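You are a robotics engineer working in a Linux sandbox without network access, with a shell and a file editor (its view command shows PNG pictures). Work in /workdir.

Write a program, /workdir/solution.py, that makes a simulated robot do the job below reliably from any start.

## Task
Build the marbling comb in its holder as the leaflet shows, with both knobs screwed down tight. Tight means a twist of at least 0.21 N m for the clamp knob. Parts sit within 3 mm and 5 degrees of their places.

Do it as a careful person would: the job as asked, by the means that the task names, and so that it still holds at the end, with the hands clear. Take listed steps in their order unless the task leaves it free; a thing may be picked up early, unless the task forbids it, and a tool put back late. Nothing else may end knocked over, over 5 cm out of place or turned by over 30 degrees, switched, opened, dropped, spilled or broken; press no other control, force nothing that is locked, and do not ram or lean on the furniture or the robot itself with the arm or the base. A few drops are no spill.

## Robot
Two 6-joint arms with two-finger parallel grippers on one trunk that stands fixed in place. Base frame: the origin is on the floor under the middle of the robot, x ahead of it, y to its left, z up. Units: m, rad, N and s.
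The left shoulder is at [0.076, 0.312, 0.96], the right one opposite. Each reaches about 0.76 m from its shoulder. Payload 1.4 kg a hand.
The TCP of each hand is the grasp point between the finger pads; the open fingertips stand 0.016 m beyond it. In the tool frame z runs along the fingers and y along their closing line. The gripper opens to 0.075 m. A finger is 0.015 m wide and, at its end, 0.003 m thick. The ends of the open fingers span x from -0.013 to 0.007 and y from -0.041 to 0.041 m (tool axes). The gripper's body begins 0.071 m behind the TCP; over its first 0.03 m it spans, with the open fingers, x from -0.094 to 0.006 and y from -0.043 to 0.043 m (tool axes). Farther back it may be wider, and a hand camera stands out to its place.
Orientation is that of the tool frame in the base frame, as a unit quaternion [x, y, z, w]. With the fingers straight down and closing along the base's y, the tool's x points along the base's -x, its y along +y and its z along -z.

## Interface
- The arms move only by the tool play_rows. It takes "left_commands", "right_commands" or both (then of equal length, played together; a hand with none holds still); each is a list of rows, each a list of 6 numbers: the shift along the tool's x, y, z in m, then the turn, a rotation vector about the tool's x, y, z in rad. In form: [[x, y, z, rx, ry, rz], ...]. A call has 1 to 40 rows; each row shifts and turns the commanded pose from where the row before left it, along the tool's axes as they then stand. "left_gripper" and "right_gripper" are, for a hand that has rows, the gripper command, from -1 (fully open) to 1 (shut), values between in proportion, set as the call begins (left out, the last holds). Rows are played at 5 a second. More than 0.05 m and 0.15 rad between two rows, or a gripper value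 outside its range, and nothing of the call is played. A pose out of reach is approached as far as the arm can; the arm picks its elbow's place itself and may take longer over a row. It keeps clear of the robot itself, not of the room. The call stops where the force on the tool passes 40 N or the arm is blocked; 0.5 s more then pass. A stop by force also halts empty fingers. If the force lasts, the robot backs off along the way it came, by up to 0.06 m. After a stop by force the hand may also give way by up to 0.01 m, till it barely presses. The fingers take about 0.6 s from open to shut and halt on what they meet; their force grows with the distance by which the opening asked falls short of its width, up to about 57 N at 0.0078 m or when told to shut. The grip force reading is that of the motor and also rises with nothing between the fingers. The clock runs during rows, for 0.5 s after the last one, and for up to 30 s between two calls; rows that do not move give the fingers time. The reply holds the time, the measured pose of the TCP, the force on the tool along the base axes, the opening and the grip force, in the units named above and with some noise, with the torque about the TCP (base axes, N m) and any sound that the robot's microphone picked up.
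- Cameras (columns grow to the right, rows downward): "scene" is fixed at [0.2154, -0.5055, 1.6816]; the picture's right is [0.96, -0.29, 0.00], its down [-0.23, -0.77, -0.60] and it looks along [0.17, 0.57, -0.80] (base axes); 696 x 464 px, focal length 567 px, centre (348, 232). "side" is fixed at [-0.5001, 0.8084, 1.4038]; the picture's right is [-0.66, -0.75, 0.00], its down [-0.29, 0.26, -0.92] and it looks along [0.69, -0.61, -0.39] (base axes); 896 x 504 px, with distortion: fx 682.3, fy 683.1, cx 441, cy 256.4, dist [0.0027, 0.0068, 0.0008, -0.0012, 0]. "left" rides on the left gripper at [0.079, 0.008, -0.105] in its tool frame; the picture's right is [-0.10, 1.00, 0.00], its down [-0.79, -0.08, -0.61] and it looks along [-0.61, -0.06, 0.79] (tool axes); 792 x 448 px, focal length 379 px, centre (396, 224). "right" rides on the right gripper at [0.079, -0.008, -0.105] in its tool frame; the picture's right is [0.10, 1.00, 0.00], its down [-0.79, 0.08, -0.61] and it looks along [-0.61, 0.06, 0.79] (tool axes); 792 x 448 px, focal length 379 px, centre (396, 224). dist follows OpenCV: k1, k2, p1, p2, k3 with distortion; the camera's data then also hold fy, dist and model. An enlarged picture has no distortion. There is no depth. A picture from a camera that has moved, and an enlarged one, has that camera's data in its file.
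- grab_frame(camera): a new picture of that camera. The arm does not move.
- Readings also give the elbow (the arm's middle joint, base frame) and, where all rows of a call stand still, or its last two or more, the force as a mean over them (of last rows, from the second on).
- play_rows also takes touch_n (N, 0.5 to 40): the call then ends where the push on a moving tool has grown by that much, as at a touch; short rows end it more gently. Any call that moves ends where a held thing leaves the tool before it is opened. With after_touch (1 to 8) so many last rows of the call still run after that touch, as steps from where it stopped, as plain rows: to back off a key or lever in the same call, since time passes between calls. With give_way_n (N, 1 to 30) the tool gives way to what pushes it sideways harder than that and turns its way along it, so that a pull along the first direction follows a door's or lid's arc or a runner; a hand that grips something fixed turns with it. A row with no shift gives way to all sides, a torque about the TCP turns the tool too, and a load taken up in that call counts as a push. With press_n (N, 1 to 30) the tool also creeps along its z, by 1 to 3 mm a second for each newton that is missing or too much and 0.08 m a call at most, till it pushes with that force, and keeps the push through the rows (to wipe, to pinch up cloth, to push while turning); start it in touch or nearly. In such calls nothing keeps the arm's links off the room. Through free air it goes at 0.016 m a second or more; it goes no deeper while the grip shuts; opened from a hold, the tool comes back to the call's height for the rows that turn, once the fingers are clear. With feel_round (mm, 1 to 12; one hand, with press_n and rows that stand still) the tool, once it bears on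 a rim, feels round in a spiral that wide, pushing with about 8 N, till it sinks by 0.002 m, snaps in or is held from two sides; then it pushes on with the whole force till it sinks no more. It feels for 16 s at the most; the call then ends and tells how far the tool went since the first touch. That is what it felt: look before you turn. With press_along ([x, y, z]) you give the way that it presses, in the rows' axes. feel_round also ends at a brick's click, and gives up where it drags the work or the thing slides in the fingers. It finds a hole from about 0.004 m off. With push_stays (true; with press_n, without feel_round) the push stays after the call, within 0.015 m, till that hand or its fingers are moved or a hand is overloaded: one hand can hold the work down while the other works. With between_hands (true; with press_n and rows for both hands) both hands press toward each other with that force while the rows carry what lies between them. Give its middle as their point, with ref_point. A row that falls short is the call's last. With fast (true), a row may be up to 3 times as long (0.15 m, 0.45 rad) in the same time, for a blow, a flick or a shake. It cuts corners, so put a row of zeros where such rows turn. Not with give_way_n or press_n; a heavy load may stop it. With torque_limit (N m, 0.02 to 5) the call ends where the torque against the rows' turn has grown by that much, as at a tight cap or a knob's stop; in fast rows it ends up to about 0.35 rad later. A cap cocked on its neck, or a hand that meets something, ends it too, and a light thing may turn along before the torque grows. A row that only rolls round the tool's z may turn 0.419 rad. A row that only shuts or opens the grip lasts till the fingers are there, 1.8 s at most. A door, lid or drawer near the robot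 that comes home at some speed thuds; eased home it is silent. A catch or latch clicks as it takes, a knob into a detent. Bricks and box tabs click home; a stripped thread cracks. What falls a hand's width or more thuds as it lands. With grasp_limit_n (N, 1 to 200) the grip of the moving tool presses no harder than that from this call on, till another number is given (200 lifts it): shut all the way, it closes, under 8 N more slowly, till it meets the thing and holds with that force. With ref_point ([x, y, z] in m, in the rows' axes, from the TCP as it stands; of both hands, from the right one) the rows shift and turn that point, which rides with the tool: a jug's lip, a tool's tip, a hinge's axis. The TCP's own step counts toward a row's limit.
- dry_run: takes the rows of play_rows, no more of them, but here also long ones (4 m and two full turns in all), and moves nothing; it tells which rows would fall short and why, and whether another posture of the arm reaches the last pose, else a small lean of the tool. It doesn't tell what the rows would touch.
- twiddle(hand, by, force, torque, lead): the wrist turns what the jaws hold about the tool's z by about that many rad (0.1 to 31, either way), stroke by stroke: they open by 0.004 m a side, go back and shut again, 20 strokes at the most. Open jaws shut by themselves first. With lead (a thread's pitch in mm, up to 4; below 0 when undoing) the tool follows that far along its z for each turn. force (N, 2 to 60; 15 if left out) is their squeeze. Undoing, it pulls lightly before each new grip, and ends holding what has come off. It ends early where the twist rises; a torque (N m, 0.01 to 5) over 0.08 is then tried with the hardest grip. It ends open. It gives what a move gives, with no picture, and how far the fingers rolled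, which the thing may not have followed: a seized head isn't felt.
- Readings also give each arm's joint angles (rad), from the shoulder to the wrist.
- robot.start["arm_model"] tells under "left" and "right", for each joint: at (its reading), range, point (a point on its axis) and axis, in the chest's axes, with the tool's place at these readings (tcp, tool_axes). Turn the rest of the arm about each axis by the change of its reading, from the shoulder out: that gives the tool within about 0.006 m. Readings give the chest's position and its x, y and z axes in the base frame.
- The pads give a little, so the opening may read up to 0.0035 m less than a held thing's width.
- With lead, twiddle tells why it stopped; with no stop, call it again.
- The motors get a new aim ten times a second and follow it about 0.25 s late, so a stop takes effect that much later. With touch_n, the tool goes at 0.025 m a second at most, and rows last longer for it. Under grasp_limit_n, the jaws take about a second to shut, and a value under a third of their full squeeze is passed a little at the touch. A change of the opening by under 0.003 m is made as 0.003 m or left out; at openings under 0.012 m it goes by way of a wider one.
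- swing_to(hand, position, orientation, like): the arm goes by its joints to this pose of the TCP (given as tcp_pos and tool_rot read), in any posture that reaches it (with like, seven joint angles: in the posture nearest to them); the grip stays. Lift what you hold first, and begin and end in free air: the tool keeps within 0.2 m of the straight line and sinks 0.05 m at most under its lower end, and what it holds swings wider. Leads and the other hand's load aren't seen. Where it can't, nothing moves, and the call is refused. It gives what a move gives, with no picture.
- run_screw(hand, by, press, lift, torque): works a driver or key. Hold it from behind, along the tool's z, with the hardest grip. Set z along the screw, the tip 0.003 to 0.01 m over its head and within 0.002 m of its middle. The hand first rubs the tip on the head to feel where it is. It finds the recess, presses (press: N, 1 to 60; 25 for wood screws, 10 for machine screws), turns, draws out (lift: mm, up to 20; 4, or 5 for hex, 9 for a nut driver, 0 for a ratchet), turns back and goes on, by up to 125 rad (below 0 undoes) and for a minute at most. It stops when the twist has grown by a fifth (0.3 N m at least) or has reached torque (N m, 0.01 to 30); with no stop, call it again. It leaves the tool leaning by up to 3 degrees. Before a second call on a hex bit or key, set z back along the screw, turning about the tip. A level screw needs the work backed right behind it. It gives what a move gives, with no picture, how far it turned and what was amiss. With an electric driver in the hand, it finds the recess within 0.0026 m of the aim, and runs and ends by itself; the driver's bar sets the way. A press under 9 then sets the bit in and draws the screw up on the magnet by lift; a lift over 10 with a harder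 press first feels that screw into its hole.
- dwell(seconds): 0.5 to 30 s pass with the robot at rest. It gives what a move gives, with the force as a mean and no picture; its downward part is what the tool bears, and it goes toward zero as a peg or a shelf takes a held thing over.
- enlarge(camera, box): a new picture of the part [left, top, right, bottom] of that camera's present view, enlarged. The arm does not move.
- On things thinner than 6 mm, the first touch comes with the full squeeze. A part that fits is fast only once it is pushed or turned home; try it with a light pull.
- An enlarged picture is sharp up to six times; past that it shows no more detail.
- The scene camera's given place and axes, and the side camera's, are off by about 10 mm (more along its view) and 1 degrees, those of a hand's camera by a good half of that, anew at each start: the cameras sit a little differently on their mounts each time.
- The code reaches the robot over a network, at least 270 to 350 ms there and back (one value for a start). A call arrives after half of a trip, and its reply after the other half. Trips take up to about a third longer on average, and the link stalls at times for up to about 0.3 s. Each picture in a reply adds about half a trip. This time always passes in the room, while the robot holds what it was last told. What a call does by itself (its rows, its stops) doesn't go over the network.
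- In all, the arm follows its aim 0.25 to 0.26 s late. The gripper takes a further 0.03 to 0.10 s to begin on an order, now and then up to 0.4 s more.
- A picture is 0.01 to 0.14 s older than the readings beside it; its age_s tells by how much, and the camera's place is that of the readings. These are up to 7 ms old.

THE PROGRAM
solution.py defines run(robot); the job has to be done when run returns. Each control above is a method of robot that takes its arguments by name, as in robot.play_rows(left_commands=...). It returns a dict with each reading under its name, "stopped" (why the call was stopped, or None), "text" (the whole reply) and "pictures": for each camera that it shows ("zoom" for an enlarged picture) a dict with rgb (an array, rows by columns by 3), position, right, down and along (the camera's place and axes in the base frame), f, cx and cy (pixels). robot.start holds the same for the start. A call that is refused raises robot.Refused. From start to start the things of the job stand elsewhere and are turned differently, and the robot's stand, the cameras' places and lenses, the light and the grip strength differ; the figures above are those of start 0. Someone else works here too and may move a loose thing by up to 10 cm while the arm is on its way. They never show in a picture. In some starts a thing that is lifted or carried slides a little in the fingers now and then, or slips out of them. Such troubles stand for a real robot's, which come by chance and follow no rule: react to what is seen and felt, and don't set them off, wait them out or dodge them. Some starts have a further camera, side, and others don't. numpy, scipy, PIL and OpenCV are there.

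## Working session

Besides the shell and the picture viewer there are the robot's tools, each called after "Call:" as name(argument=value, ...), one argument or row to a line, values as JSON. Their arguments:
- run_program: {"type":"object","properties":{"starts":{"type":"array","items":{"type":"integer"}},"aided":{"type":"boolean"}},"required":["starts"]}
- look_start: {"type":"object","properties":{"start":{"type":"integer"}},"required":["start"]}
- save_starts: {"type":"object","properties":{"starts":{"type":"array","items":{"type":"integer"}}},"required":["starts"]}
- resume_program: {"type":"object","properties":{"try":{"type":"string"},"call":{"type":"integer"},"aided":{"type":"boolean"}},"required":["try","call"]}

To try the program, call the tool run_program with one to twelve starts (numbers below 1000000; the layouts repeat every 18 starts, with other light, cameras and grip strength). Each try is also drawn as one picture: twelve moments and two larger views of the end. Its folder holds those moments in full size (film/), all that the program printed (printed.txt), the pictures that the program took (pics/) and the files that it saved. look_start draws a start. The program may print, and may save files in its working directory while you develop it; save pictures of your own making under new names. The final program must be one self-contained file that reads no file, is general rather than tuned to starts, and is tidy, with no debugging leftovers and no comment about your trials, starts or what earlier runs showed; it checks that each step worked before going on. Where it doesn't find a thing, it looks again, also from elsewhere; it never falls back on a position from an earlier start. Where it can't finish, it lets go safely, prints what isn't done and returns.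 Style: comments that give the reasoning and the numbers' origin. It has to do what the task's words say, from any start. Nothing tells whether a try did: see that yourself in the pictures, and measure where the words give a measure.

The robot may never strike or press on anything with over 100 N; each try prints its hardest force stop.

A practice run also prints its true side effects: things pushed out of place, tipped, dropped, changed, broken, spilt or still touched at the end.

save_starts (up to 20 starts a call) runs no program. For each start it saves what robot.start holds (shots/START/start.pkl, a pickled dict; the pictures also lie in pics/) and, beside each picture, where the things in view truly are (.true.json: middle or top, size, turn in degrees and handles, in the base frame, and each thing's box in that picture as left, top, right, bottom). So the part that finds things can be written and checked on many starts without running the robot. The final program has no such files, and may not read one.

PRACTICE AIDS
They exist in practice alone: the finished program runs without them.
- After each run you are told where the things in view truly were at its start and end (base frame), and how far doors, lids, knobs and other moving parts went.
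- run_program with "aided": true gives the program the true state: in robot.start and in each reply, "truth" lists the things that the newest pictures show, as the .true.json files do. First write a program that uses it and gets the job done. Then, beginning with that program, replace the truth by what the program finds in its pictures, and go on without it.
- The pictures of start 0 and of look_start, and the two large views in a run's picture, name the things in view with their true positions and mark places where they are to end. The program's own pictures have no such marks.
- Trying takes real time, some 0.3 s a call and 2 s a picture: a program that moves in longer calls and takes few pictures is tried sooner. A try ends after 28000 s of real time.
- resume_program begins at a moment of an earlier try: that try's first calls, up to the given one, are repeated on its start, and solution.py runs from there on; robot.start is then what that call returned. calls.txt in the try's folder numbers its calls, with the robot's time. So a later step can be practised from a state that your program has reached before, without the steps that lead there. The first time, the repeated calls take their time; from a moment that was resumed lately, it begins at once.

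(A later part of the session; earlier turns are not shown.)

```bash
cd /workdir; cat src/05_dev.py src/10_geometry.py src/20_vision.py
```

```text
import pickle as _pickle, time as _time, os as _os  # DEV
import numpy as _np  # DEV
_np.set_printoptions(precision=4, suppress=True, linewidth=200)  # DEV
_LOG = None  # DEV
_VIEWS = []  # DEV
_ONLINE = [False]  # DEV
def note(*a):  # DEV
    global _LOG  # DEV
    if not _ONLINE[0]: return print(*a) if _os.environ.get('V') else None  # DEV
    _LOG = _LOG or open('log.txt', 'w')  # DEV
    print(*a, file=_LOG, flush=True)  # DEV
def keep_view(v, mount):  # DEV
    _VIEWS.append(dict(side=v.side, angles=v.angles, opening=v.opening, p=v.pose.p, R=v.pose.R, white=v.white, mount=(mount.p, mount.R)))  # DEV
    v.number = len(_VIEWS) - 1; note('view', v.number)  # DEV
    if _ONLINE[0]: _pickle.dump(_VIEWS, open('views.pkl', 'wb'))  # DEV
def dump_views(name, views, **more):  # DEV
    _pickle.dump(dict(views=[dict(side=v.side, p=v.pose.p, R=v.pose.R, f=v.f, c=v.centre, white=v.white, covered=_np.packbits(v.covered), rgb=v.rgb) for v in views], **more), open(name, 'wb'))  # DEV
UNITS = _np.r_[[1e-3] * 3, [_np.pi / 180] * 3]  # DEV
_KEPT = []  # DEV
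def keep(view, *things):  # DEV
    _KEPT.append((view.number, [(t.shape.name, t.pose.p, t.pose.R) for t in things]))  # DEV
    if _ONLINE[0]: _pickle.dump(_KEPT, open('kept.pkl', 'wb'))  # DEV
class Counting:  # DEV
    def __init__(s, robot): s.robot, s.start, s.Refused, s.calls = robot, robot.start, robot.Refused, 0  # DEV
    def __getattr__(s, name):  # DEV
        def call(**k):  # DEV
            s.calls += 1; s.last = getattr(s.robot, name)(**k); return s.last  # DEV
        return call  # DEV
def checkpoint(b, name):  # DEV
    P = lambda T: (_np.array(T.p), _np.array(T.R)); T = lambda t: t and (t.shape.name, P(t.pose))  # DEV
    calls = getattr(b.arms['left'].robot, 'calls', 0); note('CHECKPOINT', name, calls)  # DEV
    arms = {h: dict(offsets=a.offsets, white=a.white, width=a.width, picture_shift=a.picture_shift, mount=P(a.mount), aim=P(a.aim), load=T(a.load), lens={k: v for k, v in a.lens.items() if k != 'rgb'}) for h, a in b.arms.items()}  # DEV
    if _ONLINE[0]: _pickle.dump(dict(calls=calls, arms=arms, holder=P(b.holder.pose), loose=list(map(T, b.loose)), fitted=list(map(T, b.fitted)), leaflet=T(b.leaflet), at_work=[a.side for a in b.at_work]), open(f'state_{name}.pkl', 'wb'))  # DEV
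def restore(kind, robot, d):  # DEV
    S = {x.name: x for x in list(globals().values()) if isinstance(x, Shape)}; T = lambda t: t and Thing(S[t[0]], Pose(*t[1]))  # DEV
    robot.start = dict(robot.dwell(seconds=0.5), pictures={h: dict(a['lens'], rgb=_np.full((448, 792, 3), 128, _np.uint8)) for h, a in d['arms'].items()})  # DEV
    b = kind(robot); robot.calls += d['calls']  # DEV
    for h, a in d['arms'].items(): vars(b.arms[h]).update(a, mount=Pose(*a['mount']), aim=Pose(*a['aim']), load=T(a['load']), lens=robot.start['pictures'][h])  # DEV
    b.calibration.holder, b.loose, b.fitted, b.leaflet, b.at_work = Pose(*d['holder']), list(map(T, d['loose'])), list(map(T, d['fitted'])), T(d['leaflet']), {b.arms[h] for h in d['at_work']}  # DEV
    return b  # DEV
FIRST = [0]  # DEV
OVER, LIMIT = [1.1], [2500]  # DEV
import collections
import contextlib
import functools
import itertools

import cv2
import numpy as np
from scipy.ndimage import map_coordinates
from scipy.spatial import cKDTree
from scipy.spatial.transform import Rotation

MM = 1e-3
DEG = np.pi / 180
UP = np.array([0.0, 0.0, 1.0])
SIDE = {"left": 1, "right": -1}


class Trouble(Exception):
    """A step did not work; the caller looks again and tries anew."""


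# ---------------------------------------------------------------- geometry

def unit(v):
    v = np.asarray(v, float)
    return v / np.maximum(np.linalg.norm(v, axis=-1, keepdims=True), 1e-12)


def norm(v):
    return np.linalg.norm(v, axis=-1)


def turn(vector):
    """Rotation matrices of rotation vectors."""
    vector = np.asarray(vector, float)
    matrices = Rotation.from_rotvec(vector.reshape(-1, 3)).as_matrix()
    return matrices.reshape(vector.shape + (3,))


def turn_vector(matrix):
    return Rotation.from_matrix(matrix.reshape(-1, 3, 3)).as_rotvec().reshape(matrix.shape[:-1])


def about(axis, angle):
    """Rotation matrices about the x (0), y (1) or z (2) axis."""
    return turn(np.multiply.outer(angle, np.eye(3)[axis]))


def wrap(angle, period=2 * np.pi):
    return (angle + period / 2) % period - period / 2


def bearing(v):
    return np.arctan2(v[..., 1], v[..., 0])


def grid(*axes):
    return np.stack(np.meshgrid(*axes, indexing="ij"), -1).reshape(-1, len(axes))


class Pose:
    """A rigid placement, or a stack of them; `@` applies it to a pose or to points."""

    def __init__(self, p=(0, 0, 0), R=np.eye(3)):
        p, R = np.asarray(p, float), np.asarray(R, float)
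        stack = np.broadcast_shapes(p.shape[:-1], R.shape[:-2])
        self.p, self.R = np.broadcast_to(p, stack + (3,)), np.broadcast_to(R, stack + (3, 3))

    def __matmul__(self, other):
        if isinstance(other, Pose):
            return Pose(self.p + (self.R @ other.p[..., None])[..., 0], self.R @ other.R)
        points = np.asarray(other, float)
        if points.ndim == 1:
            return self.p + self.R @ points
        return points @ np.swapaxes(self.R, -1, -2) + self.p[..., None, :]

    def __add__(self, shift):
        return Pose(self.p + shift, self.R)

    def __getitem__(self, index):
        return Pose(self.p[index], self.R[index])

    @property
    def inv(self):
        back = np.swapaxes(self.R, -1, -2)
        return Pose(-(back @ self.p[..., None])[..., 0], back)

    @property
    def yaw(self):
        return bearing(self.R[..., 0])

    def turned(self, vector, centre):
        """This pose swung by a rotation vector round a fixed point."""
        R = turn(vector)
        return Pose(centre + (R @ (self.p - centre)[..., None])[..., 0], R @ self.R)

    def minus(self, other):
        """Shift and rotation vector that lead from the other pose to this one."""
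        return np.concatenate([self.p - other.p, turn_vector(self.R @ np.swapaxes(other.R, -1, -2))], -1)


def level(p, yaw=0.0):
    return Pose(p, about(2, yaw))


def hand_turn(heading, tilt):
    """Tool axes with a level closing line and the fingers tilted from straight down toward `heading`."""
    return about(2, heading) @ about(1, np.pi - np.asarray(tilt))


def jacobian(function, x):
    here = function(x)
    return np.column_stack([(function(x + 1e-6 * e) - here) / 1e-6 for e in np.eye(len(x))])


def gauss_newton(residuals, x, steps=4):
    """Least squares on residuals given in standard deviations (those beyond 3 count ever less).

    Returns the solution and its covariance.
    """
    x = np.array(x, float)
    for _ in range(steps):
        r = residuals(x)
        J = jacobian(residuals, x)
        weighted = J.T / np.hypot(1, r / 3)
        x -= np.linalg.solve(weighted @ J, weighted @ r)
    return x, np.linalg.inv(weighted @ J)


RANDOM = np.random.default_rng(0)


def anneal(score, spread, count=3000, rounds=7):
    """The best-scoring vector within +-spread, by random search in shrinking steps."""
    spread = np.asarray(spread, float)
    x = RANDOM.uniform(-1, 1, (4 * count, len(spread))) * spread
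    for k in range(rounds):
        best = x[np.argsort(-score(x))[:60]]
        x = best[RANDOM.integers(60, size=count)] + RANDOM.normal(size=(count, len(spread))) * spread * 0.2 * 0.6 ** k
        x[:60] = best
    scores = score(x)
    return x[scores.argmax()], scores.max()


# ---------------------------------------------------------------- solids
# A solid gives the edges that a camera at `eye` sees (points and tangents), tells which
# points it hides, and how far points are from it.

def line_points(a, b, step):
    n = int(np.clip(round(norm(b - a) / step), 2, 60))  # long edges must not outvote the short ones
    return a + (np.arange(n)[:, None] + 0.5) / n * (b - a), np.tile(unit(b - a), (n, 1))


def spaced(a, b, step=5 * MM):
    return np.linspace(a, b, int(np.linalg.norm(b - a) / step) + 2)


def arc_points(centre, radius, first, last, step):
    n = max(4, int(round((last - first) * radius / step)))
    a = first + (last - first) * (np.arange(n) + 0.5) / n
    return centre + radius * np.c_[np.cos(a), np.sin(a), 0 * a], np.c_[-np.sin(a), np.cos(a), 0 * a]


def polygon(radius, corners, centre=(0, 0)):
    """A regular polygon whose flats are `radius` from its middle, one of them facing +x."""
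    a = 2 * np.pi * (np.arange(corners) + 0.5) / corners
    return np.c_[np.cos(a), np.sin(a)] * radius / np.cos(np.pi / corners) + centre


class Prism:
    """An upright prism on a convex, counter-clockwise polygon."""

    def __init__(self, corners, foot, top, step=6 * MM):
        self.corners, self.foot, self.top, self.step = np.array(corners, float), foot, top, step
        sides = unit(np.roll(self.corners, -1, 0) - self.corners)
        outward = np.c_[sides[:, 1], -sides[:, 0], np.zeros(len(sides))]
        self.normals = np.vstack([outward, UP, -UP])
        self.offsets = np.r_[(outward[:, :2] * self.corners).sum(1), top, -foot]

    def edges(self, eye):
        facing, n, found = self.normals @ eye > self.offsets, len(self.corners), []
        for i in range(n):
            a, b = self.corners[i], self.corners[(i + 1) % n]
            for other, start, end in ((n, np.r_[a, self.top], np.r_[b, self.top]),
                                      (n + 1, np.r_[a, self.foot], np.r_[b, self.foot]),
                                      ((i - 1) % n, np.r_[a, self.foot], np.r_[a, self.top])):
                if facing[i] or facing[other]:
                    found.append(line_points(start, end, self.step))
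        return found

    def hides(self, eye, points, margin):
        room, speed = self.offsets + margin - points @ self.normals.T, (eye - points) @ self.normals.T
        t = room / np.where(np.abs(speed) < 1e-12, 1e-12, speed)
        return np.where(speed < 0, t, 0).max(1).clip(0) < np.where(speed >= 0, t, 1).min(1).clip(None, 1)

    def distance(self, points):
        beyond = points @ self.normals.T - self.offsets
        side, end = beyond[..., :-2].max(-1), beyond[..., -2:].max(-1)
        return np.where((side > 0) & (end > 0), np.hypot(side, end), np.maximum(side, end))

    def skin(self):
        """Points on the sides and top, 5 mm apart at most: too close for a fingertip to pass between."""
        ring = np.vstack([spaced(a, b) for a, b in zip(self.corners, np.roll(self.corners, -1, 0))])
        top = grid(*map(spaced, self.corners.min(0), self.corners.max(0)), [self.top])
        sides = [np.c_[ring, np.full(len(ring), z)] for z in spaced(self.foot, self.top)]
        return np.vstack(sides + [top[self.distance(top) < 1e-6]])


def box(xs, ys, zs, step=6):
    """A box from its extents in mm."""
    (x0, x1), (y0, y1), (z0, z1) = (np.sort(v) * MM for v in (xs, ys, zs))
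    return Prism([(x0, y0), (x1, y0), (x1, y1), (x0, y1)], z0, z1, step * MM)


class Rod(Prism):
    """An upright cylinder, or a cone with two radii (foot, top); sizes in mm."""

    def __init__(self, radii, zs, centre=(0, 0), rims=(True, True), step=1.0):
        self.radii, self.rims = np.broadcast_to(radii, 2) * MM, rims
        self.centre = np.r_[centre, 0] * MM
        outline = polygon(0.97 * self.radii.min(), 12, self.centre[:2])
        super().__init__(outline, zs[0] * MM, zs[1] * MM, step * MM)

    def edges(self, eye):
        v, found = eye - self.centre, []
        slope = (self.radii[1] - self.radii[0]) / (self.top - self.foot)
        cosine = (self.radii[0] + slope * (v[2] - self.foot)) / np.hypot(v[0], v[1])
        facing, half = bearing(v), np.arccos(np.clip(cosine, -1, 1))
        ends = self.centre + self.foot * UP, self.centre + self.top * UP
        if abs(cosine) < 1:
            for a in (facing - half, facing + half):
                out = np.array([np.cos(a), np.sin(a), 0])
                found.append(line_points(ends[0] + self.radii[0] * out, ends[1] + self.radii[1] * out, self.step))
        for end, radius, whole, drawn in zip(ends, self.radii, (v[2] < self.foot, v[2] > self.top), self.rims):
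            seen = np.pi if whole else half
            if drawn and seen > 0:
                found.append(arc_points(end, radius, facing - seen, facing + seen, self.step))
        return found


class Mark:
    """Something that shows edges but has no body."""

    def hides(self, eye, points, margin):
        return np.zeros(len(points), bool)

    def distance(self, points):
        return np.ones(points.shape[:-1])

    def skin(self):
        return np.zeros((0, 3))


class Hole(Mark):
    """The rim of a hole in a top face; sizes in mm."""

    def __init__(self, centre, radius):
        self.centre, self.radius = np.array(centre) * MM, radius * MM

    def edges(self, eye):
        return [arc_points(self.centre, self.radius, 0, 2 * np.pi, 0.8 * MM)] if eye[2] > self.centre[2] else []


class Wire(Mark):
    """A line through given points that shows as an edge from wherever it is looked at."""

    def __init__(self, points, step):
        self.points, self.step = points, step

    def edges(self, eye):
        return [line_points(a, b, self.step) for a, b in zip(self.points, self.points[1:])]


class Shape:
    """Solids that make up one kind of thing, and patches (colour, points) that help to find it."""

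    def __init__(self, name, solids, patches=()):
        self.name, self.solids, self.patches = name, solids, patches
        skin = np.vstack([solid.skin() for solid in solids])
        self.skin = skin[np.unique((skin / (1.5 * MM)).round(), axis=0, return_index=True)[1]]


class Thing:
    """A shape at a pose."""

    def __init__(self, shape, pose):
        self.shape, self.pose = shape, pose

    def at(self, pose):
        return Thing(self.shape, pose)

    def hides(self, eye, points, margin=0.7 * MM):
        back = self.pose.inv
        eye, points = back @ eye, back @ points
        return np.any([solid.hides(eye, points, margin) for solid in self.shape.solids], 0)

    def distance(self, points):
        points = self.pose.inv @ points
        return np.min([solid.distance(points) for solid in self.shape.solids], 0)

# ---------------------------------------------------------------- pictures

class View:
    """A picture with the pose of its camera (x to the right, y down, z along the view)."""

    def __init__(self, picture, pose=None, white=None):
        self.rgb, self.f = picture["rgb"], picture["f"]
        self.centre = np.array([picture["cx"], picture["cy"]]) - 0.5
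        self.size = np.array(self.rgb.shape[1::-1])
        axes = np.column_stack([picture["right"], picture["down"], picture["along"]])
        self.pose = pose or Pose(picture["position"], turn(turn_vector(axes)))
        self.covered = np.zeros(self.rgb.shape[:2], bool)
        self.white = self.find_white() if white is None else white
        self.layers = {}

    def find_white(self):
        """The colour of the bright, neutral surfaces: it takes out exposure and colour cast."""
        pixels = self.rgb[:self.size[1] * 6 // 10:4, ::4].reshape(-1, 3) + 4.0
        neutral = np.abs(np.diff(np.log(pixels))).max(1) < 0.2
        neutral &= pixels[:, 1] > 0.5 * np.percentile(pixels[:, 1], 80)
        return np.median(pixels[neutral] if neutral.any() else pixels, 0)

    def project(self, points):
        local = self.pose.inv @ points
        return self.centre + self.f * local[..., :2] / np.maximum(local[..., 2:], MM)

    def ray(self, pixels):
        flat = (np.asarray(pixels, float) - self.centre) / self.f
        return np.concatenate([flat, np.ones_like(flat[..., :1])], -1) @ self.pose.R.T

    def on_level(self, pixels, height):
        ray = self.ray(pixels)
        return self.pose.p + ray * (height - self.pose.p[2]) / np.minimum(ray[..., 2:], -1e-3)

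    def shows(self, pixels, margin=2):
        """Whether pixels lie in the picture and are not behind the fingers."""
        inside = np.all((pixels >= margin) & (pixels <= self.size - 1 - margin), -1)
        at = np.where(inside[..., None], pixels + 0.5, 0).astype(int)
        return inside & ~self.covered[at[..., 1], at[..., 0]]

    def layer(self, name):
        """The smoothed picture ("rgb"), its "tint", the way its "edges" run, or its match with a named colour."""
        if name not in self.layers:
            if name == "rgb":
                image = cv2.GaussianBlur(self.rgb.astype(np.float32), (0, 0), 0.7)
            elif name == "tint":
                red, green, blue = np.moveaxis(np.log((self.layer("rgb") + 4) / self.white), -1, 0)
                image = np.dstack([red - green, green - blue, green])
            elif name == "edges":  # doubled angles, so that blurring keeps lines and cancels speckle
                dx, dy = (cv2.Sobel(np.sqrt(self.layer("rgb")), -1, *order) for order in ((1, 0), (0, 1)))
                strength = (dx * dx + dy * dy).sum(-1, keepdims=True)
                image = np.dstack([(dx * dx - dy * dy).sum(-1), 2 * (dx * dy).sum(-1)]) / (strength + 6)
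                image = 2 * cv2.GaussianBlur(image, (0, 0), 2.5)
            elif name.startswith("not "):
                image = 1 - self.layer(name[4:])
            else:
                tint, spread = COLOURS[name]
                image = np.exp(-0.5 * (((self.layer("tint") - tint) / spread) ** 2).sum(-1) ** 2 / 4)
            self.layers[name] = image.astype(np.float32)
        return self.layers[name]

    def sample(self, name, pixels):
        image, flat = self.layer(name), np.asarray(pixels, np.float32).reshape(-1, 2)
        rows = np.resize(flat, (len(flat) // 1000 + 1, 1000, 2))  # cv2.remap takes no long rows
        values = cv2.remap(image, rows, None, cv2.INTER_LINEAR, borderMode=cv2.BORDER_REPLICATE)
        return values.reshape((-1,) + image.shape[2:])[:len(flat)].reshape(np.shape(pixels)[:-1] + image.shape[2:])


def outline(view, thing, others=()):
    """Points and tangents, in the thing's frame, of those of its edges that the view shows."""
    eye = thing.pose.inv @ view.pose.p
    points, tangents = map(np.concatenate, zip(*[edge for solid in thing.shape.solids for edge in solid.edges(eye)]))
    placed = thing.pose @ points
    seen = view.shows(view.project(placed), 3) & ~thing.hides(view.pose.p, placed, -0.3 * MM)
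    for other in others:
        seen[seen] = ~other.hides(view.pose.p, placed[seen])
    return points[seen], tangents[seen]


def find_edges(view, points, tangents, reach):
    """Across each outline point: its normal, and the place and strength of up to three steps in colour."""
    pixels = view.project(points)
    along = unit(view.project(points + 1e-4 * tangents) - pixels)
    normals = np.c_[-along[:, 1], along[:, 0]]
    steps = np.arange(-reach - 1.5, reach + 1.6, 0.5)
    scan = pixels[:, None] + steps[:, None] * normals[:, None]
    colours = sum(view.sample("rgb", scan + k * along[:, None]) for k in (-1, 0, 1)) / 3
    slope = norm(colours[:, 2:] - colours[:, :-2])
    before, here, after = slope[:, :-2], slope[:, 1:-1], slope[:, 2:]
    peak = (here >= before) & (here > after) & (here > np.maximum(2.5, 0.2 * slope.max(1, keepdims=True)))
    places = steps[2:-2] + 0.25 * (before - after) / np.minimum(before - 2 * here + after, -1e-6)
    best = np.argsort(-(peak * np.sqrt(here) * np.exp(-0.5 * (places / reach) ** 2)), 1)[:, :3]
    places, strengths = (np.take_along_axis(v, best, 1) for v in (places, here * peak))
    return normals, (pixels * normals).sum(1)[:, None] + places, strengths


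Fit = collections.namedtuple("Fit", "pose share count score information")


def as_root(spread):
    return np.diag(spread) if np.ndim(spread) == 1 else spread


def track(views, thing, spread, reaches=(6, 4, 2.5), others=(), pivot=None, start=None):
    """Pulls a thing's outline onto the edges in the views, beginning at `start` or at its own pose.

    `spread` is how far its own pose may be off (shift and turn round `pivot`, base axes; six standard
    deviations or a root of their covariance), and `reaches` how many pixels to search in each round.
    The fit tells what share and count of the outline's points then lie on an edge.
    """
    slack = max(1.0, views[0].f / 950)  # in a much enlarged picture, the models' own errors exceed a pixel
    root = as_root(spread)
    pose, stiffness = start or thing.pose, np.linalg.inv(root @ root.T)
    pivot = np.zeros(3) if pivot is None else thing.pose.inv @ pivot
    for reach in reaches:
        scans = []
        for view in views:
            points, tangents = outline(view, thing.at(pose), others)
            if len(points):
                scans.append((view, points) + find_edges(view, pose @ points, tangents @ pose.R.T, reach * slack))
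        for step in range(1, 6):
            width, centre = slack * max(0.9, reach * 0.55 ** step), pose @ pivot
            drift = np.r_[centre - thing.pose @ pivot, pose.minus(thing.pose)[3:]]
            information, pull, misses = stiffness.copy(), -stiffness @ drift, [[np.inf]]
            for view, points, normals, places, strengths in scans:
                placed = pose @ points
                local = view.pose.inv @ placed
                gaps = places - (view.project(placed) * normals).sum(1)[:, None]
                weights = np.minimum(strengths / 12, 1) / (1 + (gaps / width) ** 2) ** 2
                pick = np.arange(len(gaps)), weights.argmax(1)
                across = np.c_[normals, -(normals * local[:, :2]).sum(1) / local[:, 2]] * view.f / local[:, 2:]
                across = across @ view.pose.R.T
                J = np.c_[across, np.cross(placed - centre, across)]
                weighted = J.T * weights[pick] / width ** 2
                information += weighted @ J
                pull += weighted @ gaps[pick]
                misses.append(np.where(strengths[pick] > 0, np.abs(gaps[pick]) / slack, np.inf))
            change = np.linalg.solve(information, pull)
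            pose = pose.turned(change[3:], centre) + change[:3]
    misses = np.concatenate(misses)
    score = np.mean(1 / (1 + misses ** 2)) - 0.003 * drift @ stiffness @ drift
    return Fit(pose, np.mean(misses < 1.2), np.sum(misses < 1.2), score, information)


def polish(views, thing, spread, others, pivot, start, tries=10):
    """Tracks, then tries again from shaken poses: the few edges that tell a thing's range are easily mistaken."""
    root = as_root(spread)
    best = track(views, thing, root, (6, 4, 2.5), others, pivot, start)
    for _ in range(tries):
        shake = np.linalg.inv(best.information / 12 ** 2 + np.linalg.inv(root @ root.T))
        change = np.linalg.cholesky(shake) @ RANDOM.normal(size=6)
        start = best.pose.turned(change[3:], best.pose @ (thing.pose.inv @ pivot)) + change[:3]
        best = max(best, track(views, thing, root, (4, 2.5), others, pivot, start), key=lambda fit: fit.score)
    return best


def colour_match(view, poses, patches, unseen=0.3):
    """For a stack of poses of a thing: how well its patches show their colours."""
    total = 0
    for colour, points in patches:
        pixels = view.project(poses @ points)
        total = total + np.where(view.shows(pixels), view.sample(colour, pixels), unseen).mean(-1)
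    return total / len(patches)


def locate(views, thing, spread, others=(), pivot=None, by_colour=True, tries=10):
    """Finds a thing that may be too far off for tracking: by its colours, then by the run of its edges."""
    root, pivot, patches = as_root(spread), thing.pose.p if pivot is None else pivot, by_colour and thing.shape.patches

    def poses(x):
        change = x @ root.T
        return thing.pose.turned(change[..., 3:], pivot) + change[..., :3]

    def colours(x):
        return np.mean([colour_match(view, poses(x), patches) for view in views], 0) if patches else 0

    start = anneal(colours, [3] * 6, rounds=3)[0] if patches else np.zeros(6)
    probes = []
    for view in views:
        points, tangents = outline(view, thing.at(poses(start)), others)
        if len(points) > 10:
            pixels = view.project(poses(start) @ points)
            along = unit(view.project(poses(start) @ (points + 1e-4 * tangents)) - pixels)
            share = np.minimum(norm(np.diff(pixels, axis=0, append=pixels[-1:])), 6) ** 2
            pick = RANDOM.choice(len(points), 160 // len(views), p=share / share.sum())
            x, y = along[pick].T
            probes.append((view, points[pick], np.c_[y * y - x * x, -2 * x * y]))

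    def score(x):
        total = colours(start + x) - 0.003 * ((start + x) ** 2).sum(-1)
        for view, points, ways in probes:
            pixels = view.project(poses(start + x) @ points)
            total += ((view.sample("edges", pixels) * ways).sum(-1).clip(0) * view.shows(pixels)).mean(-1) / len(probes)
        return total

    change, _ = anneal(score, [1.5 if patches else 3] * 6, 1500, 8)
    return polish(views, thing, 1.5 * root, others, pivot, poses(start + change), tries)


class Scan:
    """Level maps of where a colour shows in all views at once: a thing stands out only at its own height."""

    STEP, CORNER, CELLS = 2 * MM, np.array([0.05, -0.8]), (500, 800)

    def __init__(self, views, screens):
        self.views, self.maps, self.masks = views, {}, []
        for view in views:
            hidden = view.covered.astype(np.uint8)
            for points in screens:
                ahead = points[(view.pose.inv @ points)[:, 2] > 0.02]
                if len(ahead):
                    cv2.fillConvexPoly(hidden, cv2.convexHull(view.project(ahead).round().astype(np.int32)), 1)
            self.masks.append(1 - hidden.astype(np.float32))

    def map(self, colour, height):
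        key = colour, round(height / (4 * MM))
        if colour.startswith("not "):
            return 1 - self.map(colour[4:], height)
        if key not in self.maps:
            total, weight = np.zeros((2,) + self.CELLS, np.float32)
            rows, columns = np.indices(self.CELLS, np.float32, sparse=True)
            for view, mask in zip(self.views, self.masks):
                lens = np.array([[view.f, 0, view.centre[0]], [0, view.f, view.centre[1]], [0, 0, 1]])
                corner = np.r_[self.CORNER, key[1] * 4 * MM] - view.pose.p
                H = lens @ view.pose.R.T @ np.column_stack([(0, self.STEP, 0), (self.STEP, 0, 0), corner])
                seen, match = (cv2.warpPerspective(image, H, self.CELLS[::-1], flags=cv2.WARP_INVERSE_MAP | cv2.INTER_LINEAR)
                               for image in (mask, view.layer(colour)))
                depth = H[2, 0] * columns + H[2, 1] * rows + H[2, 2]
                seen *= (depth > 0.05) * 0.3 / np.maximum(depth, 0.2)  # a view from 0.3 m counts as one
                total += seen * match
                weight += seen
            self.maps[key] = (total / (weight + 0.4)).ravel()
        return self.maps[key]

    def search(self, shape, rests, least, taken=()):
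        """Yields (score, thing), best first, for a shape in any of the resting poses shifted over the table."""
        found = []
        for rest in rests:
            inner = np.zeros(self.CELLS, bool)
            inner[100:-100, 100:-100] = True
            if len(shape.skin) > 500:  # large things can do with a coarser grid
                inner[::2] = inner[:, ::2] = False
            cells = np.flatnonzero(inner.ravel() & (self.map(shape.patches[0][0], rest.p[2]) > 0.3))
            score = 1
            for colour, points in shape.patches:
                placed = rest @ points
                shifts = (placed[:, :2] / self.STEP).round().astype(int) @ [self.CELLS[1], 1]
                maps = {z: self.map(colour, z) for z in set(placed[:, 2].round(3))}
                score = score * np.mean([maps[z][cells + k] for k, z in zip(shifts, placed[:, 2].round(3))], 0)
            found += [(score[k], cells[k], rest) for k in np.flatnonzero(score > least)]
        found.sort(key=lambda entry: -entry[0])
        poses = Pose(np.array([np.r_[self.CORNER + self.STEP * np.array(divmod(cell, self.CELLS[1])), rest.p[2]]
                               for _, cell, rest in found]).reshape(-1, 3), np.array([rest.R for *_, rest in found]).reshape(-1, 3, 3))
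        cores = poses @ shape.patches[0][1][::len(shape.patches[0][1]) // 20 + 1]
        free = np.ones(len(found), bool)
        while True:
            for thing in taken:  # no two things share their colour's patch
                free[free] = (thing.distance(cores[free]) < 6 * MM).mean(-1) < 0.15
            if not free.any():
                return
            taken = [Thing(shape, poses[free.argmax()])]
            yield found[free.argmax()][0], taken[0]
```

```bash
cd /workdir; cat src/25_parts.py src/30_arm.py
```

```text
# ---------------------------------------------------------------- the kit
# Sizes are in mm, from fitting each part's outline to calibrated pictures.

# Tints are log(red/green), log(green/blue) and log(green), each relative to the neutral surfaces;
# the second triple is how far shading and reflections move them.
COLOURS = {
    "pale wood": ((0.18, 0.33, -0.1), (0.05, 0.07, 0.35)),
    "wood": ((0.28, 0.38, -0.25), (0.08, 0.11, 0.4)),
    "dark wood": ((0.30, 0.22, -0.9), (0.09, 0.09, 0.4)),
    "neutral": ((0.0, 0.0, -0.1), (0.06, 0.07, 0.4)),
    "paper": ((0.01, 0.02, 0.4), (0.08, 0.1, 0.2)),
    "red": ((0.96, 0.02, -0.88), (0.24, 0.13, 0.7)),
    "blue": ((-0.47, -0.39, -0.45), (0.18, 0.12, 0.5)),
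    "yellow": ((0.11, 1.05, -0.05), (0.09, 0.33, 0.5)),
    "black": ((0.0, -0.02, -1.2), (0.1, 0.12, 0.45)),
}


def ring(radius, z, count=12):
    return np.c_[polygon(radius, count), np.full(count, z)] * MM


def board(half_x, half_y, z=0):
    """Patches of a wooden rectangle: wood just within its rim and none just beyond."""
    def rim(x, y):
        return np.r_[grid((-x, x), np.arange(-y, y, 12), [z]), grid(np.arange(-x, x, 4), (-y, y), [z])] * MM
    return [("wood", rim(half_x - 6, half_y - 6)), ("not wood", rim(half_x + 12, half_y + 12))]


# The pin bar's frame: origin in the middle of its top, x away from the robot, y along the bar.
BAR_HEIGHT = 71 * MM
TABLE_FRONT, TABLE_SIDE = -0.288, 0.52  # the table's edges in this frame
STUD_Y, STUD_HEIGHT = 128, 38.7
STUD_TOPS = grid([0], (-STUD_Y, STUD_Y), [STUD_HEIGHT]) * MM
THICK_HOLES = [(12.5, 34 * (k + 0.5), 0) for k in range(-3, 3)]
THIN_HOLES = [(-12.5, 34 * k, 0) for k in range(-3, 4)]
PEG_HOLES = [(0, 153 * s, 0) for s in (-1, 1)]
BAR = Shape("pin bar", [box((-25.1, 25.1), (-180.1, 180.1), (-12, 0))]
            + [Rod(2.9, (0, STUD_HEIGHT), (0, s * STUD_Y), rims=(False, False), step=2) for s in (-1, 1)]
            + [Hole(c, r) for holes, r in ((THICK_HOLES, 2.56), (THIN_HOLES, 1.64), (PEG_HOLES, 4.08)) for c in holes])
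HOLDER = Shape("holder", BAR.solids + [box((-39.5, 39.5), (-199.6, 199.6), (-71, -64.8), 10)]
               + [box((-35.6, 35.6), (s * 166.7, s * 189.7), (-64.8, -2.4)) for s in (-1, 1)], [
    ("pale wood", grid((-20, 0, 20), np.linspace(-172, 172, 12), [0]) * MM),
    ("dark wood", np.r_[grid([-33], np.linspace(-190, 190, 14), [-65]), grid([-35], (-178, 178), (-50, -30, -10)),
                        grid((-20, 0, 20), (-185, 185), [-2])] * MM),
    ("neutral", np.r_[grid([-50], np.linspace(-190, 190, 12), [-71]), grid((-30, 0, 30), (-210, 210), [-2])] * MM)])

HEAD = 11  # the height of a pin's or peg's head; their origin is in the middle of the head, the tip below it


def headed(name, colour, head, shaft, blunt, length, point=5):
    """A pin or peg from the radii of its head, shaft and very tip, its length and the length of its point."""
    top, tip = HEAD / 2, HEAD / 2 - length
    shape = Shape(name, [Rod(head, (-top, top - 0.8), step=0.6),
                         Rod((head, head - 0.8), (top - 0.8, top), rims=(False, True), step=0.6),
                         Rod(shaft, (tip + point, -top), rims=(False, False)),
                         Rod((blunt, shaft), (tip, tip + point), rims=(True, False), step=0.3)],
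                  [(colour, np.r_[ring(head - 2.5, 3, 6), ring(head - 2.5, -3, 6)]),
                   ("not " + colour, np.r_[ring(head + 6, 0, 10), grid([0], [0], (-top - 9, top + 9)) * MM])])
    shape.colour, shape.head, shape.tip = colour, head * MM, tip * MM * UP
    return shape


THICK = headed("thick pin", "red", 6, 2.48, 0.6, 61)
THIN = headed("thin pin", "blue", 6, 1.5, 0.6, 61)
PEG = headed("guide peg", "yellow", 8, 4, 0.9, 43)
PEG.patches += [("wood", grid([0], [0], np.linspace(-30, -14, 5)) * MM), ("not wood", grid([0], (-11, 11), (-28, -16)) * MM)]

# A knob's origin is in the middle of its octagonal grip, under which sits a round boss.
KNOB = Shape("knob", [Prism(polygon(14.78 * MM, 8), -6 * MM, 6 * MM, MM), Hole((0, 0, 6), 3.28),
                      Rod(8, (-12, -6), rims=(True, False))],
             [("black", np.r_[ring(11, 4), ring(6, 0, 6)]), ("not black", ring(27, 0))])
KNOB.tip = -12 * MM * UP

# The origin of the strips and of a pin block is in the middle of their top face. The clamp bar's edges are
# rounded, so that it looks a little smaller than the fingers find it.
CORK_THICKNESS, CLAMP_THICKNESS, HANDLE_WIDTH, HANDLE_HEIGHT, STRIP_END = 4, 12, 18, 28, 168
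STRIP_HOLES = [Hole((0, s * STUD_Y, 0), 3.6) for s in (-1, 1)]
STRIP_PATCHES = board(22, STRIP_END) + [("not wood", np.array([hole.centre for hole in STRIP_HOLES])),
                                        ("wood", np.vstack([hole.centre + ring(6.5, 0, 6) for hole in STRIP_HOLES]))]
CORK = Shape("cork strip", [box((-22, 22), (-STRIP_END, STRIP_END), (-CORK_THICKNESS, 0), 1.2)] + STRIP_HOLES, STRIP_PATCHES)
CLAMP = Shape("clamp bar", [box((-21.8, 21.8), (-167.7, 167.7), (-11.4, 0), 1.5), box((-8.4, 8.4), (-73.6, 73.6), (0, 27), 4)]
              + STRIP_HOLES, STRIP_PATCHES)
STRIP = Shape("strip", CORK.solids, STRIP_PATCHES[:2])  # either of them, seen from afar
THICKNESS = {CORK: CORK_THICKNESS * MM, CLAMP: CLAMP_THICKNESS * MM}
BLOCK = Shape("pin block", [box((-36, 36), (-76, 76), (-26, 0), 4)], board(36, 76))
RACK_HEIGHT = 12
RACK = Shape("rack", [box((-63.5, 63.5), (s * 95, s * 107), (0, RACK_HEIGHT), 3) for s in (-1, 1)]
             + [box((-8, 8), (-95, 95), (0, 3), 4)])

# The leaflet's frame lies in its face, x across it and z up along it; it leans back from its foot.
LEAFLET_LEAN = 30 * DEG
LEAFLET = Shape("leaflet", [box((0, 1.5), (-210, 210), (0, 330), 8)],
                [("paper", np.r_[grid([0], (-205, 205), np.arange(10, 320, 20)), grid([0], np.arange(-200, 201, 20), (4, 14))] * MM),
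                 ("not paper", np.r_[grid([0], (-222, 222), np.arange(10, 320, 20)), grid([-9], np.arange(-200, 201, 20), [-8])] * MM)])
LEAFLET.skin = grid([0], np.linspace(-210, 210, 36), np.linspace(0, 330, 28)) * MM  # no fingertip comes near it

KIT = {CORK: 1, CLAMP: 1, BLOCK: 2, THICK: 6, THIN: 7, PEG: 2, KNOB: 2}

# ---------------------------------------------------------------- the arms
# Link sizes and joint ranges are those of robot.start["arm_model"]. The six angles used here are:
# bearing, lean of the upper arm, bend of the elbow, bend of the wrist, side swing and roll.

UPPER_ARM, FOREARM, WRIST_LINK = 0.264, 0.25224, 0.074
WRIST_TO_TCP = np.array([0.044, 0, 0.1663])
JOINT_LOW = np.array([-2.0, -1.5, 0.46, -1.27, -1.48, -2.02])  # the elbow is kept off its stretched, singular end
JOINT_HIGH = np.array([2.0, 2.0, 2.3, 1.74, 1.48, 2.02])  # and from folding the hand into the arm's own base


def arm_base(side):
    return np.array([0.06, 0.3 * SIDE[side], 0.96])


def forward(side, q):
    """The tool's pose at joint angles q."""
    leans = np.cumsum(q[..., 1:4], -1)
    out, up = (trig(leans) @ [UPPER_ARM, FOREARM, WRIST_LINK] for trig in (np.sin, np.cos))
    wrist = arm_base(side) + np.stack([(out + 0.02) * np.cos(q[..., 0]), (out + 0.02) * np.sin(q[..., 0]), up], -1)
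    R = about(2, q[..., 0]) @ about(1, leans[..., 2]) @ about(0, -q[..., 4]) @ about(2, q[..., 5])
    return Pose(wrist + R @ WRIST_TO_TCP, R)


def inverse(side, pose):
    """The joint angles for a tool pose; out of reach the elbow's bend comes out negative."""
    wrist = pose.p - pose.R @ WRIST_TO_TCP - arm_base(side)
    R = about(2, -bearing(wrist)) @ pose.R
    last = np.arctan2(R[..., 0, 2], R[..., 2, 2]) % (2 * np.pi)
    out = norm(wrist[..., :2]) - 0.02 - WRIST_LINK * np.sin(last)
    up = wrist[..., 2] - WRIST_LINK * np.cos(last)
    cosine = (out ** 2 + up ** 2 - UPPER_ARM ** 2 - FOREARM ** 2) / (2 * UPPER_ARM * FOREARM)
    bend = np.arccos(np.clip(cosine, -1, 1))
    lean = np.arctan2(out, up) - np.arctan2(FOREARM * np.sin(bend), UPPER_ARM + FOREARM * np.cos(bend))
    return np.stack([bearing(wrist), lean, bend + np.minimum(1 - cosine, 0), last - lean - bend,
                     np.arcsin(np.clip(R[..., 1, 2], -1, 1)), np.arctan2(R[..., 1, 0], R[..., 1, 1])], -1)


def nominal_mount(side):
    """The hand camera in the tool frame, as the robot gives it."""
    s = SIDE[side]
    axes = np.array([[-0.0975 * s, 0.9952, 0], [-0.7872, -0.0772 * s, -0.6119], [-0.609, -0.0596 * s, 0.791]])
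    return Pose([0.0792, 0.0078 * s, -0.1047], turn(turn_vector(axes.T)))


# A finger's outline as its own camera sees it, in mm, with y counted outward from the pad.
FINGER_OUTLINE = np.array([(-41.5, 0.6, -31.4), (-6.2, -0.4, 13.8), (6.2, -0.2, 15.3), (8.0, 1.8, 13.6),
                           (8.3, 6.4, -13.5), (9.1, 21.2, -51.3)])
# Slices through a finger: z, far x, near x and thickness.
FINGER_SLICES = np.array([(15.5, -6, 5, 2), (12, -8, 8, 2.5), (4, -14, 8, 4), (-14, -27, 8.5, 6.5), (-34, -44, 9, 14),
                          (-52, -68, 9, 21.5), (-68, -94, 9, 30)])
CAMERA_RADIUS, CAMERA_BEHIND = 21, 9  # mm: a ball round the camera, its middle this far behind the lens


def on_finger(points, finger, opening):
    return points * MM * [1, finger, 1] + [0, finger * opening / 2, 0]


def finger_cover(view, mount, opening):
    """The pixels that the hand's own fingers and their rail cover."""
    corners = [[(x, y, z) for x, y in ((far, 0), (near, 0), (near, thick))] for z, far, near, thick in FINGER_SLICES]
    corners.append([(-94, 0, -90), (9, 0, -90), (9, 30, -90)])
    pieces = [on_finger(np.array(a + b), s, opening) for s in (-1, 1) for a, b in zip(corners, corners[1:])]
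    pieces.append(grid([8], (-60, 60), (-57, -90)) * MM)
    cover = np.zeros(view.covered.shape, np.uint8)
    for piece in pieces:
        pixels = view.project(view.pose @ mount.inv @ piece).clip(-9000, 9000)
        cv2.fillConvexPoly(cover, cv2.convexHull(pixels.round().astype(np.int32)), 1)
    return cv2.dilate(cover, np.ones((5, 5), np.uint8)) > 0


def hand_distance(points, opening, camera):
    """No more than the distance of points (tool frame) from the hand, whose sizes are in mm here."""
    x, y, z = np.moveaxis(points / MM, -1, 0)
    y = np.abs(y)
    far, near, thick = (np.interp(-z, -FINGER_SLICES[:, 0], FINGER_SLICES[:, k]) for k in (1, 2, 3))
    out = y - opening / 2 / MM
    parts = [(0.8 * (far - x), x - near, -out, 0.92 * (out - thick), z - 15.5, -71 - z),  # the fingers
             (-94 - x, x - 9, y - 45, z + 68, -101 - z),  # their drive
             (np.hypot(x + 44, y) - 35, z + 101, -260 - z),  # the wrist
             (-x, x - 80, y - 18, z + 100, -140 - z),  # the camera's bracket
             (norm(points - camera) / MM - CAMERA_RADIUS,)]
    return functools.reduce(np.minimum, (functools.reduce(np.maximum, part) for part in parts)) * MM


def hand_corners(openings):
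    """For each opening, the points of the hand, camera aside, that can be its lowest."""
    slices = np.array([(x, s * y, z, s) for z, far, near, thick in FINGER_SLICES for x in (far, near) for y in (0, thick) for s in (-1, 1)])
    corners = np.vstack([slices, grid((-94, 9), (-45, 45), (-68, -101), [0])])
    return corners[:, :3] * MM + np.multiply.outer(openings / 2, np.outer(corners[:, 3], [0, 1, 0]))


# A hand as the other hand has to reckon with it: fingers, drive, wrist and camera.
HAND = Shape("hand", [box((-45, 9), (-40, 40), (-35, 16)), box((-94, 9), (-48, 48), (-101, -35)),
                      box((-82, -6), (-38, 38), (-260, -101)), box((9, 108), (-32, 32), (-140, -85))])
HAND.skin = HAND.skin[::5]


class Arm:
    """One arm. Poses are true poses in the base frame: the joints' offsets are put in and taken out here."""

    def __init__(self, robot, side):
        self.robot, self.side, self.base = robot, side, arm_base(side)
        self.offsets, self.mount, self.white = np.zeros(6), nominal_mount(side), None
        self.load, self.width = None, 0.0  # the thing held, in the tool frame, and the opening that it gave
        self.lens = robot.start["pictures"][side]
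        self.take(robot.start)
        self.aim = self.read  # the pose last commanded, as the motors would read it
        # The place given with a picture is about a millimetre off the motors' readings, by a steady shift.
        self.picture_shift = (View(self.lens).pose @ nominal_mount(side).inv).p - self.read.p

    def take(self, reply):
        self.reply = reply
        self.read = Pose(reply[self.side + "_tcp_pos"], Rotation.from_quat(reply[self.side + "_tool_rot"]).as_matrix())
        self.opening = reply[self.side + "_opening"]
        self.force = np.array(reply.get(self.side + "_mean force", reply[self.side + "_ft_force"]))
        self.torque = np.array(reply[self.side + "_torque"])

    @property
    def pose(self):
        return forward(self.side, inverse(self.side, self.read) + self.offsets)

    def held(self, pose=None):
        """The thing in the hand, where it is now or would be with the tool at a pose."""
        return self.load.at((pose or self.pose) @ self.load.pose)

    def check_load(self):
        if self.load and self.opening < max(self.width - 4 * MM, self.width / 2):
            name, self.load = self.load.shape.name, None
            raise Trouble(f"a {name} has slipped out of the fingers")

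    def joints(self, pose):
        return inverse(self.side, pose) - self.offsets

    def leeway(self, pose):
        """How far, in rad, the nearest joint stays from its limit at a pose (negative: out of reach)."""
        q = self.joints(pose)
        return np.minimum(q - JOINT_LOW, JOINT_HIGH - q).min(-1)

    def play(self, aims, opening=None, hold=0, **options):
        """Plays one row for each aim; returns why it stopped early, if it did."""
        if _ONLINE[0] and self.reply["clock"] > LIMIT[0]: raise TimeoutError  # DEV
        aims = list(aims)
        aims += [aims[-1] if aims else self.aim] * hold
        if opening is not None:
            options[self.side + "_gripper"] = float(np.clip(1 - opening / 0.0375, -1, 1))
        for first in range(0, len(aims), 40):
            rows, before = [], self.aim
            for aim in aims[first:first + 40]:
                step, self.aim = self.aim.inv @ aim, aim
                rows.append(np.r_[step.p, turn_vector(step.R)].tolist())
            try:
                self.take(self.robot.play_rows(**{self.side + "_commands": rows}, **options))
            except self.robot.Refused as refusal:
                self.aim = before
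                raise Trouble(f"the robot refuses a move: {refusal}") from refusal
            lag = self.aim.minus(self.read)
            note("play", self.side, self.reply["clock"], len(rows), self.pose.p, (lag[:3] / MM).round(1), (lag[3:] / DEG).round(1), self.force, self.torque, self.opening, self.reply[self.side + "_grip_force"], self.reply["stopped"] or "", *[l for l in self.reply["text"].splitlines() if "sound" in l.lower() or "hear" in l.lower()])  # DEV
            if self.reply["stopped"] or norm(lag[:3]) > 0.02:
                note("STOP", self.reply["text"][:600])  # DEV
                self.aim = self.read  # the robot has dropped its old aim
                return self.reply["stopped"] or "fell short"
        return None

    def swing(self, *poses, pace=1.0, **options):
        """Goes through poses on straight lines in joint space, which stay within the joints' ranges."""
        q, aims = inverse(self.side, self.aim), []
        for pose in poses:
            goal = self.joints(pose)
            fine = forward(self.side, np.linspace(q, goal, 21))
            steps = np.abs(fine[1:].minus(fine[:-1]))
            rows = 20 * max(norm(steps[:, :3]).max() / 0.046, norm(steps[:, 3:]).max() / 0.14) / pace
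            aims += list(forward(self.side, np.linspace(q, goal, int(rows) + 2)[1:]))
            q = goal
        return self.play(aims, **options)

    def command(self, pose):
        """What the motors read when the tool is truly at a pose."""
        return forward(self.side, self.joints(pose))

    def line(self, aim, pace=1.0, **options):
        """Moves the aim on a straight line."""
        start, change = self.aim, aim.minus(self.aim)
        rows = int(max(norm(change[:3]) / 0.046, norm(change[3:]) / 0.14) / pace) + 1
        steps = np.linspace(0, 1, rows + 1)[1:, None] * change
        return self.play(start.turned(steps[:, 3:], start.p) + steps[:, :3], **options)

    def shift(self, change, **options):
        """Moves the tool by a vector, keeping the strain with which the soft joints now follow their aim."""
        return self.line(self.aim_for(self.pose + change), **options)

    def rise(self, height, **options):
        """Lifts the tool by a height, or as far as the arm reaches."""
        for step in np.linspace(height, 0, 5, endpoint=False):
            if self.leeway(self.pose + step * UP) > min(0, self.leeway(self.pose)) - 0.1:
                return self.shift(step * UP, **options)
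        return None

    def aim_for(self, pose):
        """The aim that takes the tool to a pose if each joint trails its aim as it does now."""
        trail = inverse(self.side, self.aim) - inverse(self.side, self.read)
        return forward(self.side, self.joints(pose) + trail)

    def settle(self, goal, point=(0, 0, 0), within=(0.6 * MM, 1.2 * MM), tries=6, **options):
        """Corrects the aim till a point of the tool is where the goal pose has it, `within` (level, in height)."""
        for attempt in range(tries + 1):
            error = self.pose @ point - goal @ point
            note("settle", (error / MM).round(1), (self.pose.minus(goal)[3:] / DEG).round(1))  # DEV
            if norm(error[:2]) < within[0] and abs(error[2]) < within[1]:
                return True
            aim = self.aim_for(goal)
            blocked = norm(self.force) > 12 or (norm(aim.p - self.read.p) > 14 * MM and attempt > 0)  # beyond the joints' friction
            if attempt == tries or blocked or self.line(aim, hold=2, **options):
                return False

    def foresee(self, opening=None):
        """A view that only tells where points would show in a picture taken now."""
        view = View(self.lens, self.pose @ self.mount, self.white)
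        view.covered = finger_cover(view, self.mount, self.opening if opening is None else opening)
        return view

    def look(self, at=None, width=None):
        """A picture from the hand's camera; enlarged to `width` metres round the point `at`, if given."""
        if at is None:
            picture = self.robot.grab_frame(camera=self.side)["pictures"][self.side]
        else:
            whole = self.foresee()
            half = np.array([1, 0.565]) * np.clip(whole.f * width / 2 / norm(at - whole.pose.p), 66, 390)
            middle = np.clip(whole.project(at), half, whole.size - half)
            box_ = np.r_[middle - half, middle + half].tolist()
            picture = self.robot.enlarge(camera=self.side, box=box_)["pictures"]["zoom"]
        view = View(picture, white=None if at is None else self.white)
        read = view.pose @ nominal_mount(self.side).inv + -self.picture_shift
        note("look", self.side, (read.minus(self.read)[:3] / MM).round(2), (read.minus(self.read)[3:] / DEG).round(2))  # DEV
        self.read = read  # the arm creeps on for a second after a move, and this reading is the newer one
        view.side, view.angles, view.opening = self.side, inverse(self.side, read), self.opening
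        self.place(view)
        keep_view(view, self.mount)  # DEV
        return view

    def place(self, view):
        """Gives a view its camera's pose by the present calibration."""
        view.pose = forward(self.side, view.angles + self.offsets) @ self.mount
        view.covered = finger_cover(view, self.mount, view.opening)

    def find_mount(self, views):
        """Finds where the camera truly sits from the open fingers' outline, dark against what lies behind."""
        wires = [Wire(on_finger(FINGER_OUTLINE, s, self.opening)[::s], 1.5 * MM) for s in (-1, 1)]
        fingers = Thing(Shape("fingers", wires), Pose())
        for view in views:
            view.pose, view.covered = nominal_mount(self.side), np.zeros_like(view.covered)
        points, tangents = (v[::3] for v in outline(views[0], fingers))
        along = unit(views[0].project(points + 1e-4 * tangents) - views[0].project(points))
        outward = 3 * np.c_[along[:, 1], -along[:, 0]]

        def contrast(shifts):
            pixels = views[0].project(points + shifts[:, None])
            steps = [view.sample("tint", pixels + outward) - view.sample("tint", pixels - outward) for view in views]
            return np.clip(np.array(steps)[..., 2], -0.3, 0.3).mean((0, 2))

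        shift, _ = anneal(contrast, [15 * MM] * 3, 1000)
        fit = track(views, fingers.at(Pose(shift)), [5 * MM] * 3 + [0.2 * DEG] * 3, (4, 3, 2))
        if fit.share > 0.85:
            self.mount = fit.pose.inv @ nominal_mount(self.side)
        for view in views:
            self.place(view)
        note("mount", self.side, fit.share, (self.mount.minus(nominal_mount(self.side)) / [MM, MM, MM, DEG, DEG, DEG]).round(2))  # DEV
        return fit.share > 0.85


class Calibration:
    """The holder's pose and both arms' offsets, fitted to all pictures of the holder so far.

    The motors' readings are degrees off, but by offsets that stay put: with them the tool is known to
    under a millimetre. The unknowns are the holder (x, y, z, yaw) and, for each arm, six joint offsets
    and a small shift of the camera and turn round the TCP, of which the fingers' outline tells little.
    """

    USUAL = np.r_[0.6, 0, 0.811, 0, np.zeros(24)]
    SPREAD = np.r_[0.045, 0.045, 0.004, 0.04, np.tile([0.03, 0.012, 0.012, 0.05, 0.04, 0.04] + [0.0002] * 3 + [0.005] * 3, 2)]
    NOISE = np.diag([0.6 * MM] * 3 + [0.12 * DEG] * 3) ** 2  # what the joints' play leaves unexplained

    def __init__(self, arms):
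        self.arms, self.x, self.covariance = arms, self.USUAL.copy(), np.diag(self.SPREAD ** 2)
        self.mounts, self.sightings = {}, {side: [] for side in arms}
        self.holder = level(self.x[:3])

    def unknowns(self, side, x):
        own = x[4:16] if side == "left" else x[16:]
        return own[:6], self.mounts[side].turned(own[9:], np.zeros(3)) + own[6:9]

    def add(self, view, fit):
        """Takes in one sighting of the holder, tracked round the camera's place."""
        whiten = np.linalg.cholesky(np.linalg.inv(4 * np.linalg.inv(fit.information) + self.NOISE)).T
        camera, sightings = fit.pose.inv @ view.pose, self.sightings[view.side]
        sightings.append((view.angles, camera.p, camera.R, whiten))
        del sightings[8:-30]  # the first, widely spread ones and the latest
        stacks = {side: [np.array(v) for v in zip(*seen)] for side, seen in self.sightings.items() if seen}

        def residuals(x):
            parts = [(x - self.USUAL) / self.SPREAD]
            for side, (angles, p, R, whiten) in stacks.items():
                offsets, mount = self.unknowns(side, x)
                error = (level(x[:3], x[3]) @ Pose(p, R)).minus(forward(side, angles + offsets) @ mount)
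                parts.append((whiten @ error[..., None]).ravel())
            return np.concatenate(parts)

        self.x, self.covariance = gauss_newton(residuals, self.x, 4 if len(sightings) < 6 else 1)
        self.holder = level(self.x[:3], self.x[3])
        for side in stacks:
            self.arms[side].offsets, self.arms[side].mount = self.unknowns(side, self.x)

    def doubt(self, view):
        """A root of the covariance with which the holder's pose round this view's camera is foreseen."""
        self.mounts.setdefault(view.side, self.arms[view.side].mount)

        def camera(x):
            offsets, mount = self.unknowns(view.side, x)
            seen = self.holder @ level(x[:3], x[3]).inv @ forward(view.side, view.angles + offsets) @ mount
            return seen.minus(view.pose)

        J = jacobian(camera, self.x)
        return np.linalg.cholesky(J @ self.covariance @ J.T + 4 * self.NOISE)

    def sight(self, view, tries=4):
        """Finds the empty holder in a view from an arm that is not yet well known, and learns from it."""
        for _ in range(tries):
            if self.sightings[view.side] and len(outline(view, Thing(HOLDER, self.holder))[0]) < 250:
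                break
            fit = locate([view], Thing(HOLDER, self.holder), self.doubt(view), pivot=view.pose.p, tries=0)
            note("sight", view.side, 0, round(fit.share, 2), fit.count)  # DEV
            if fit.share > 0.86 and fit.count > 250:
                self.add(view, fit)
                return True
        return False
```

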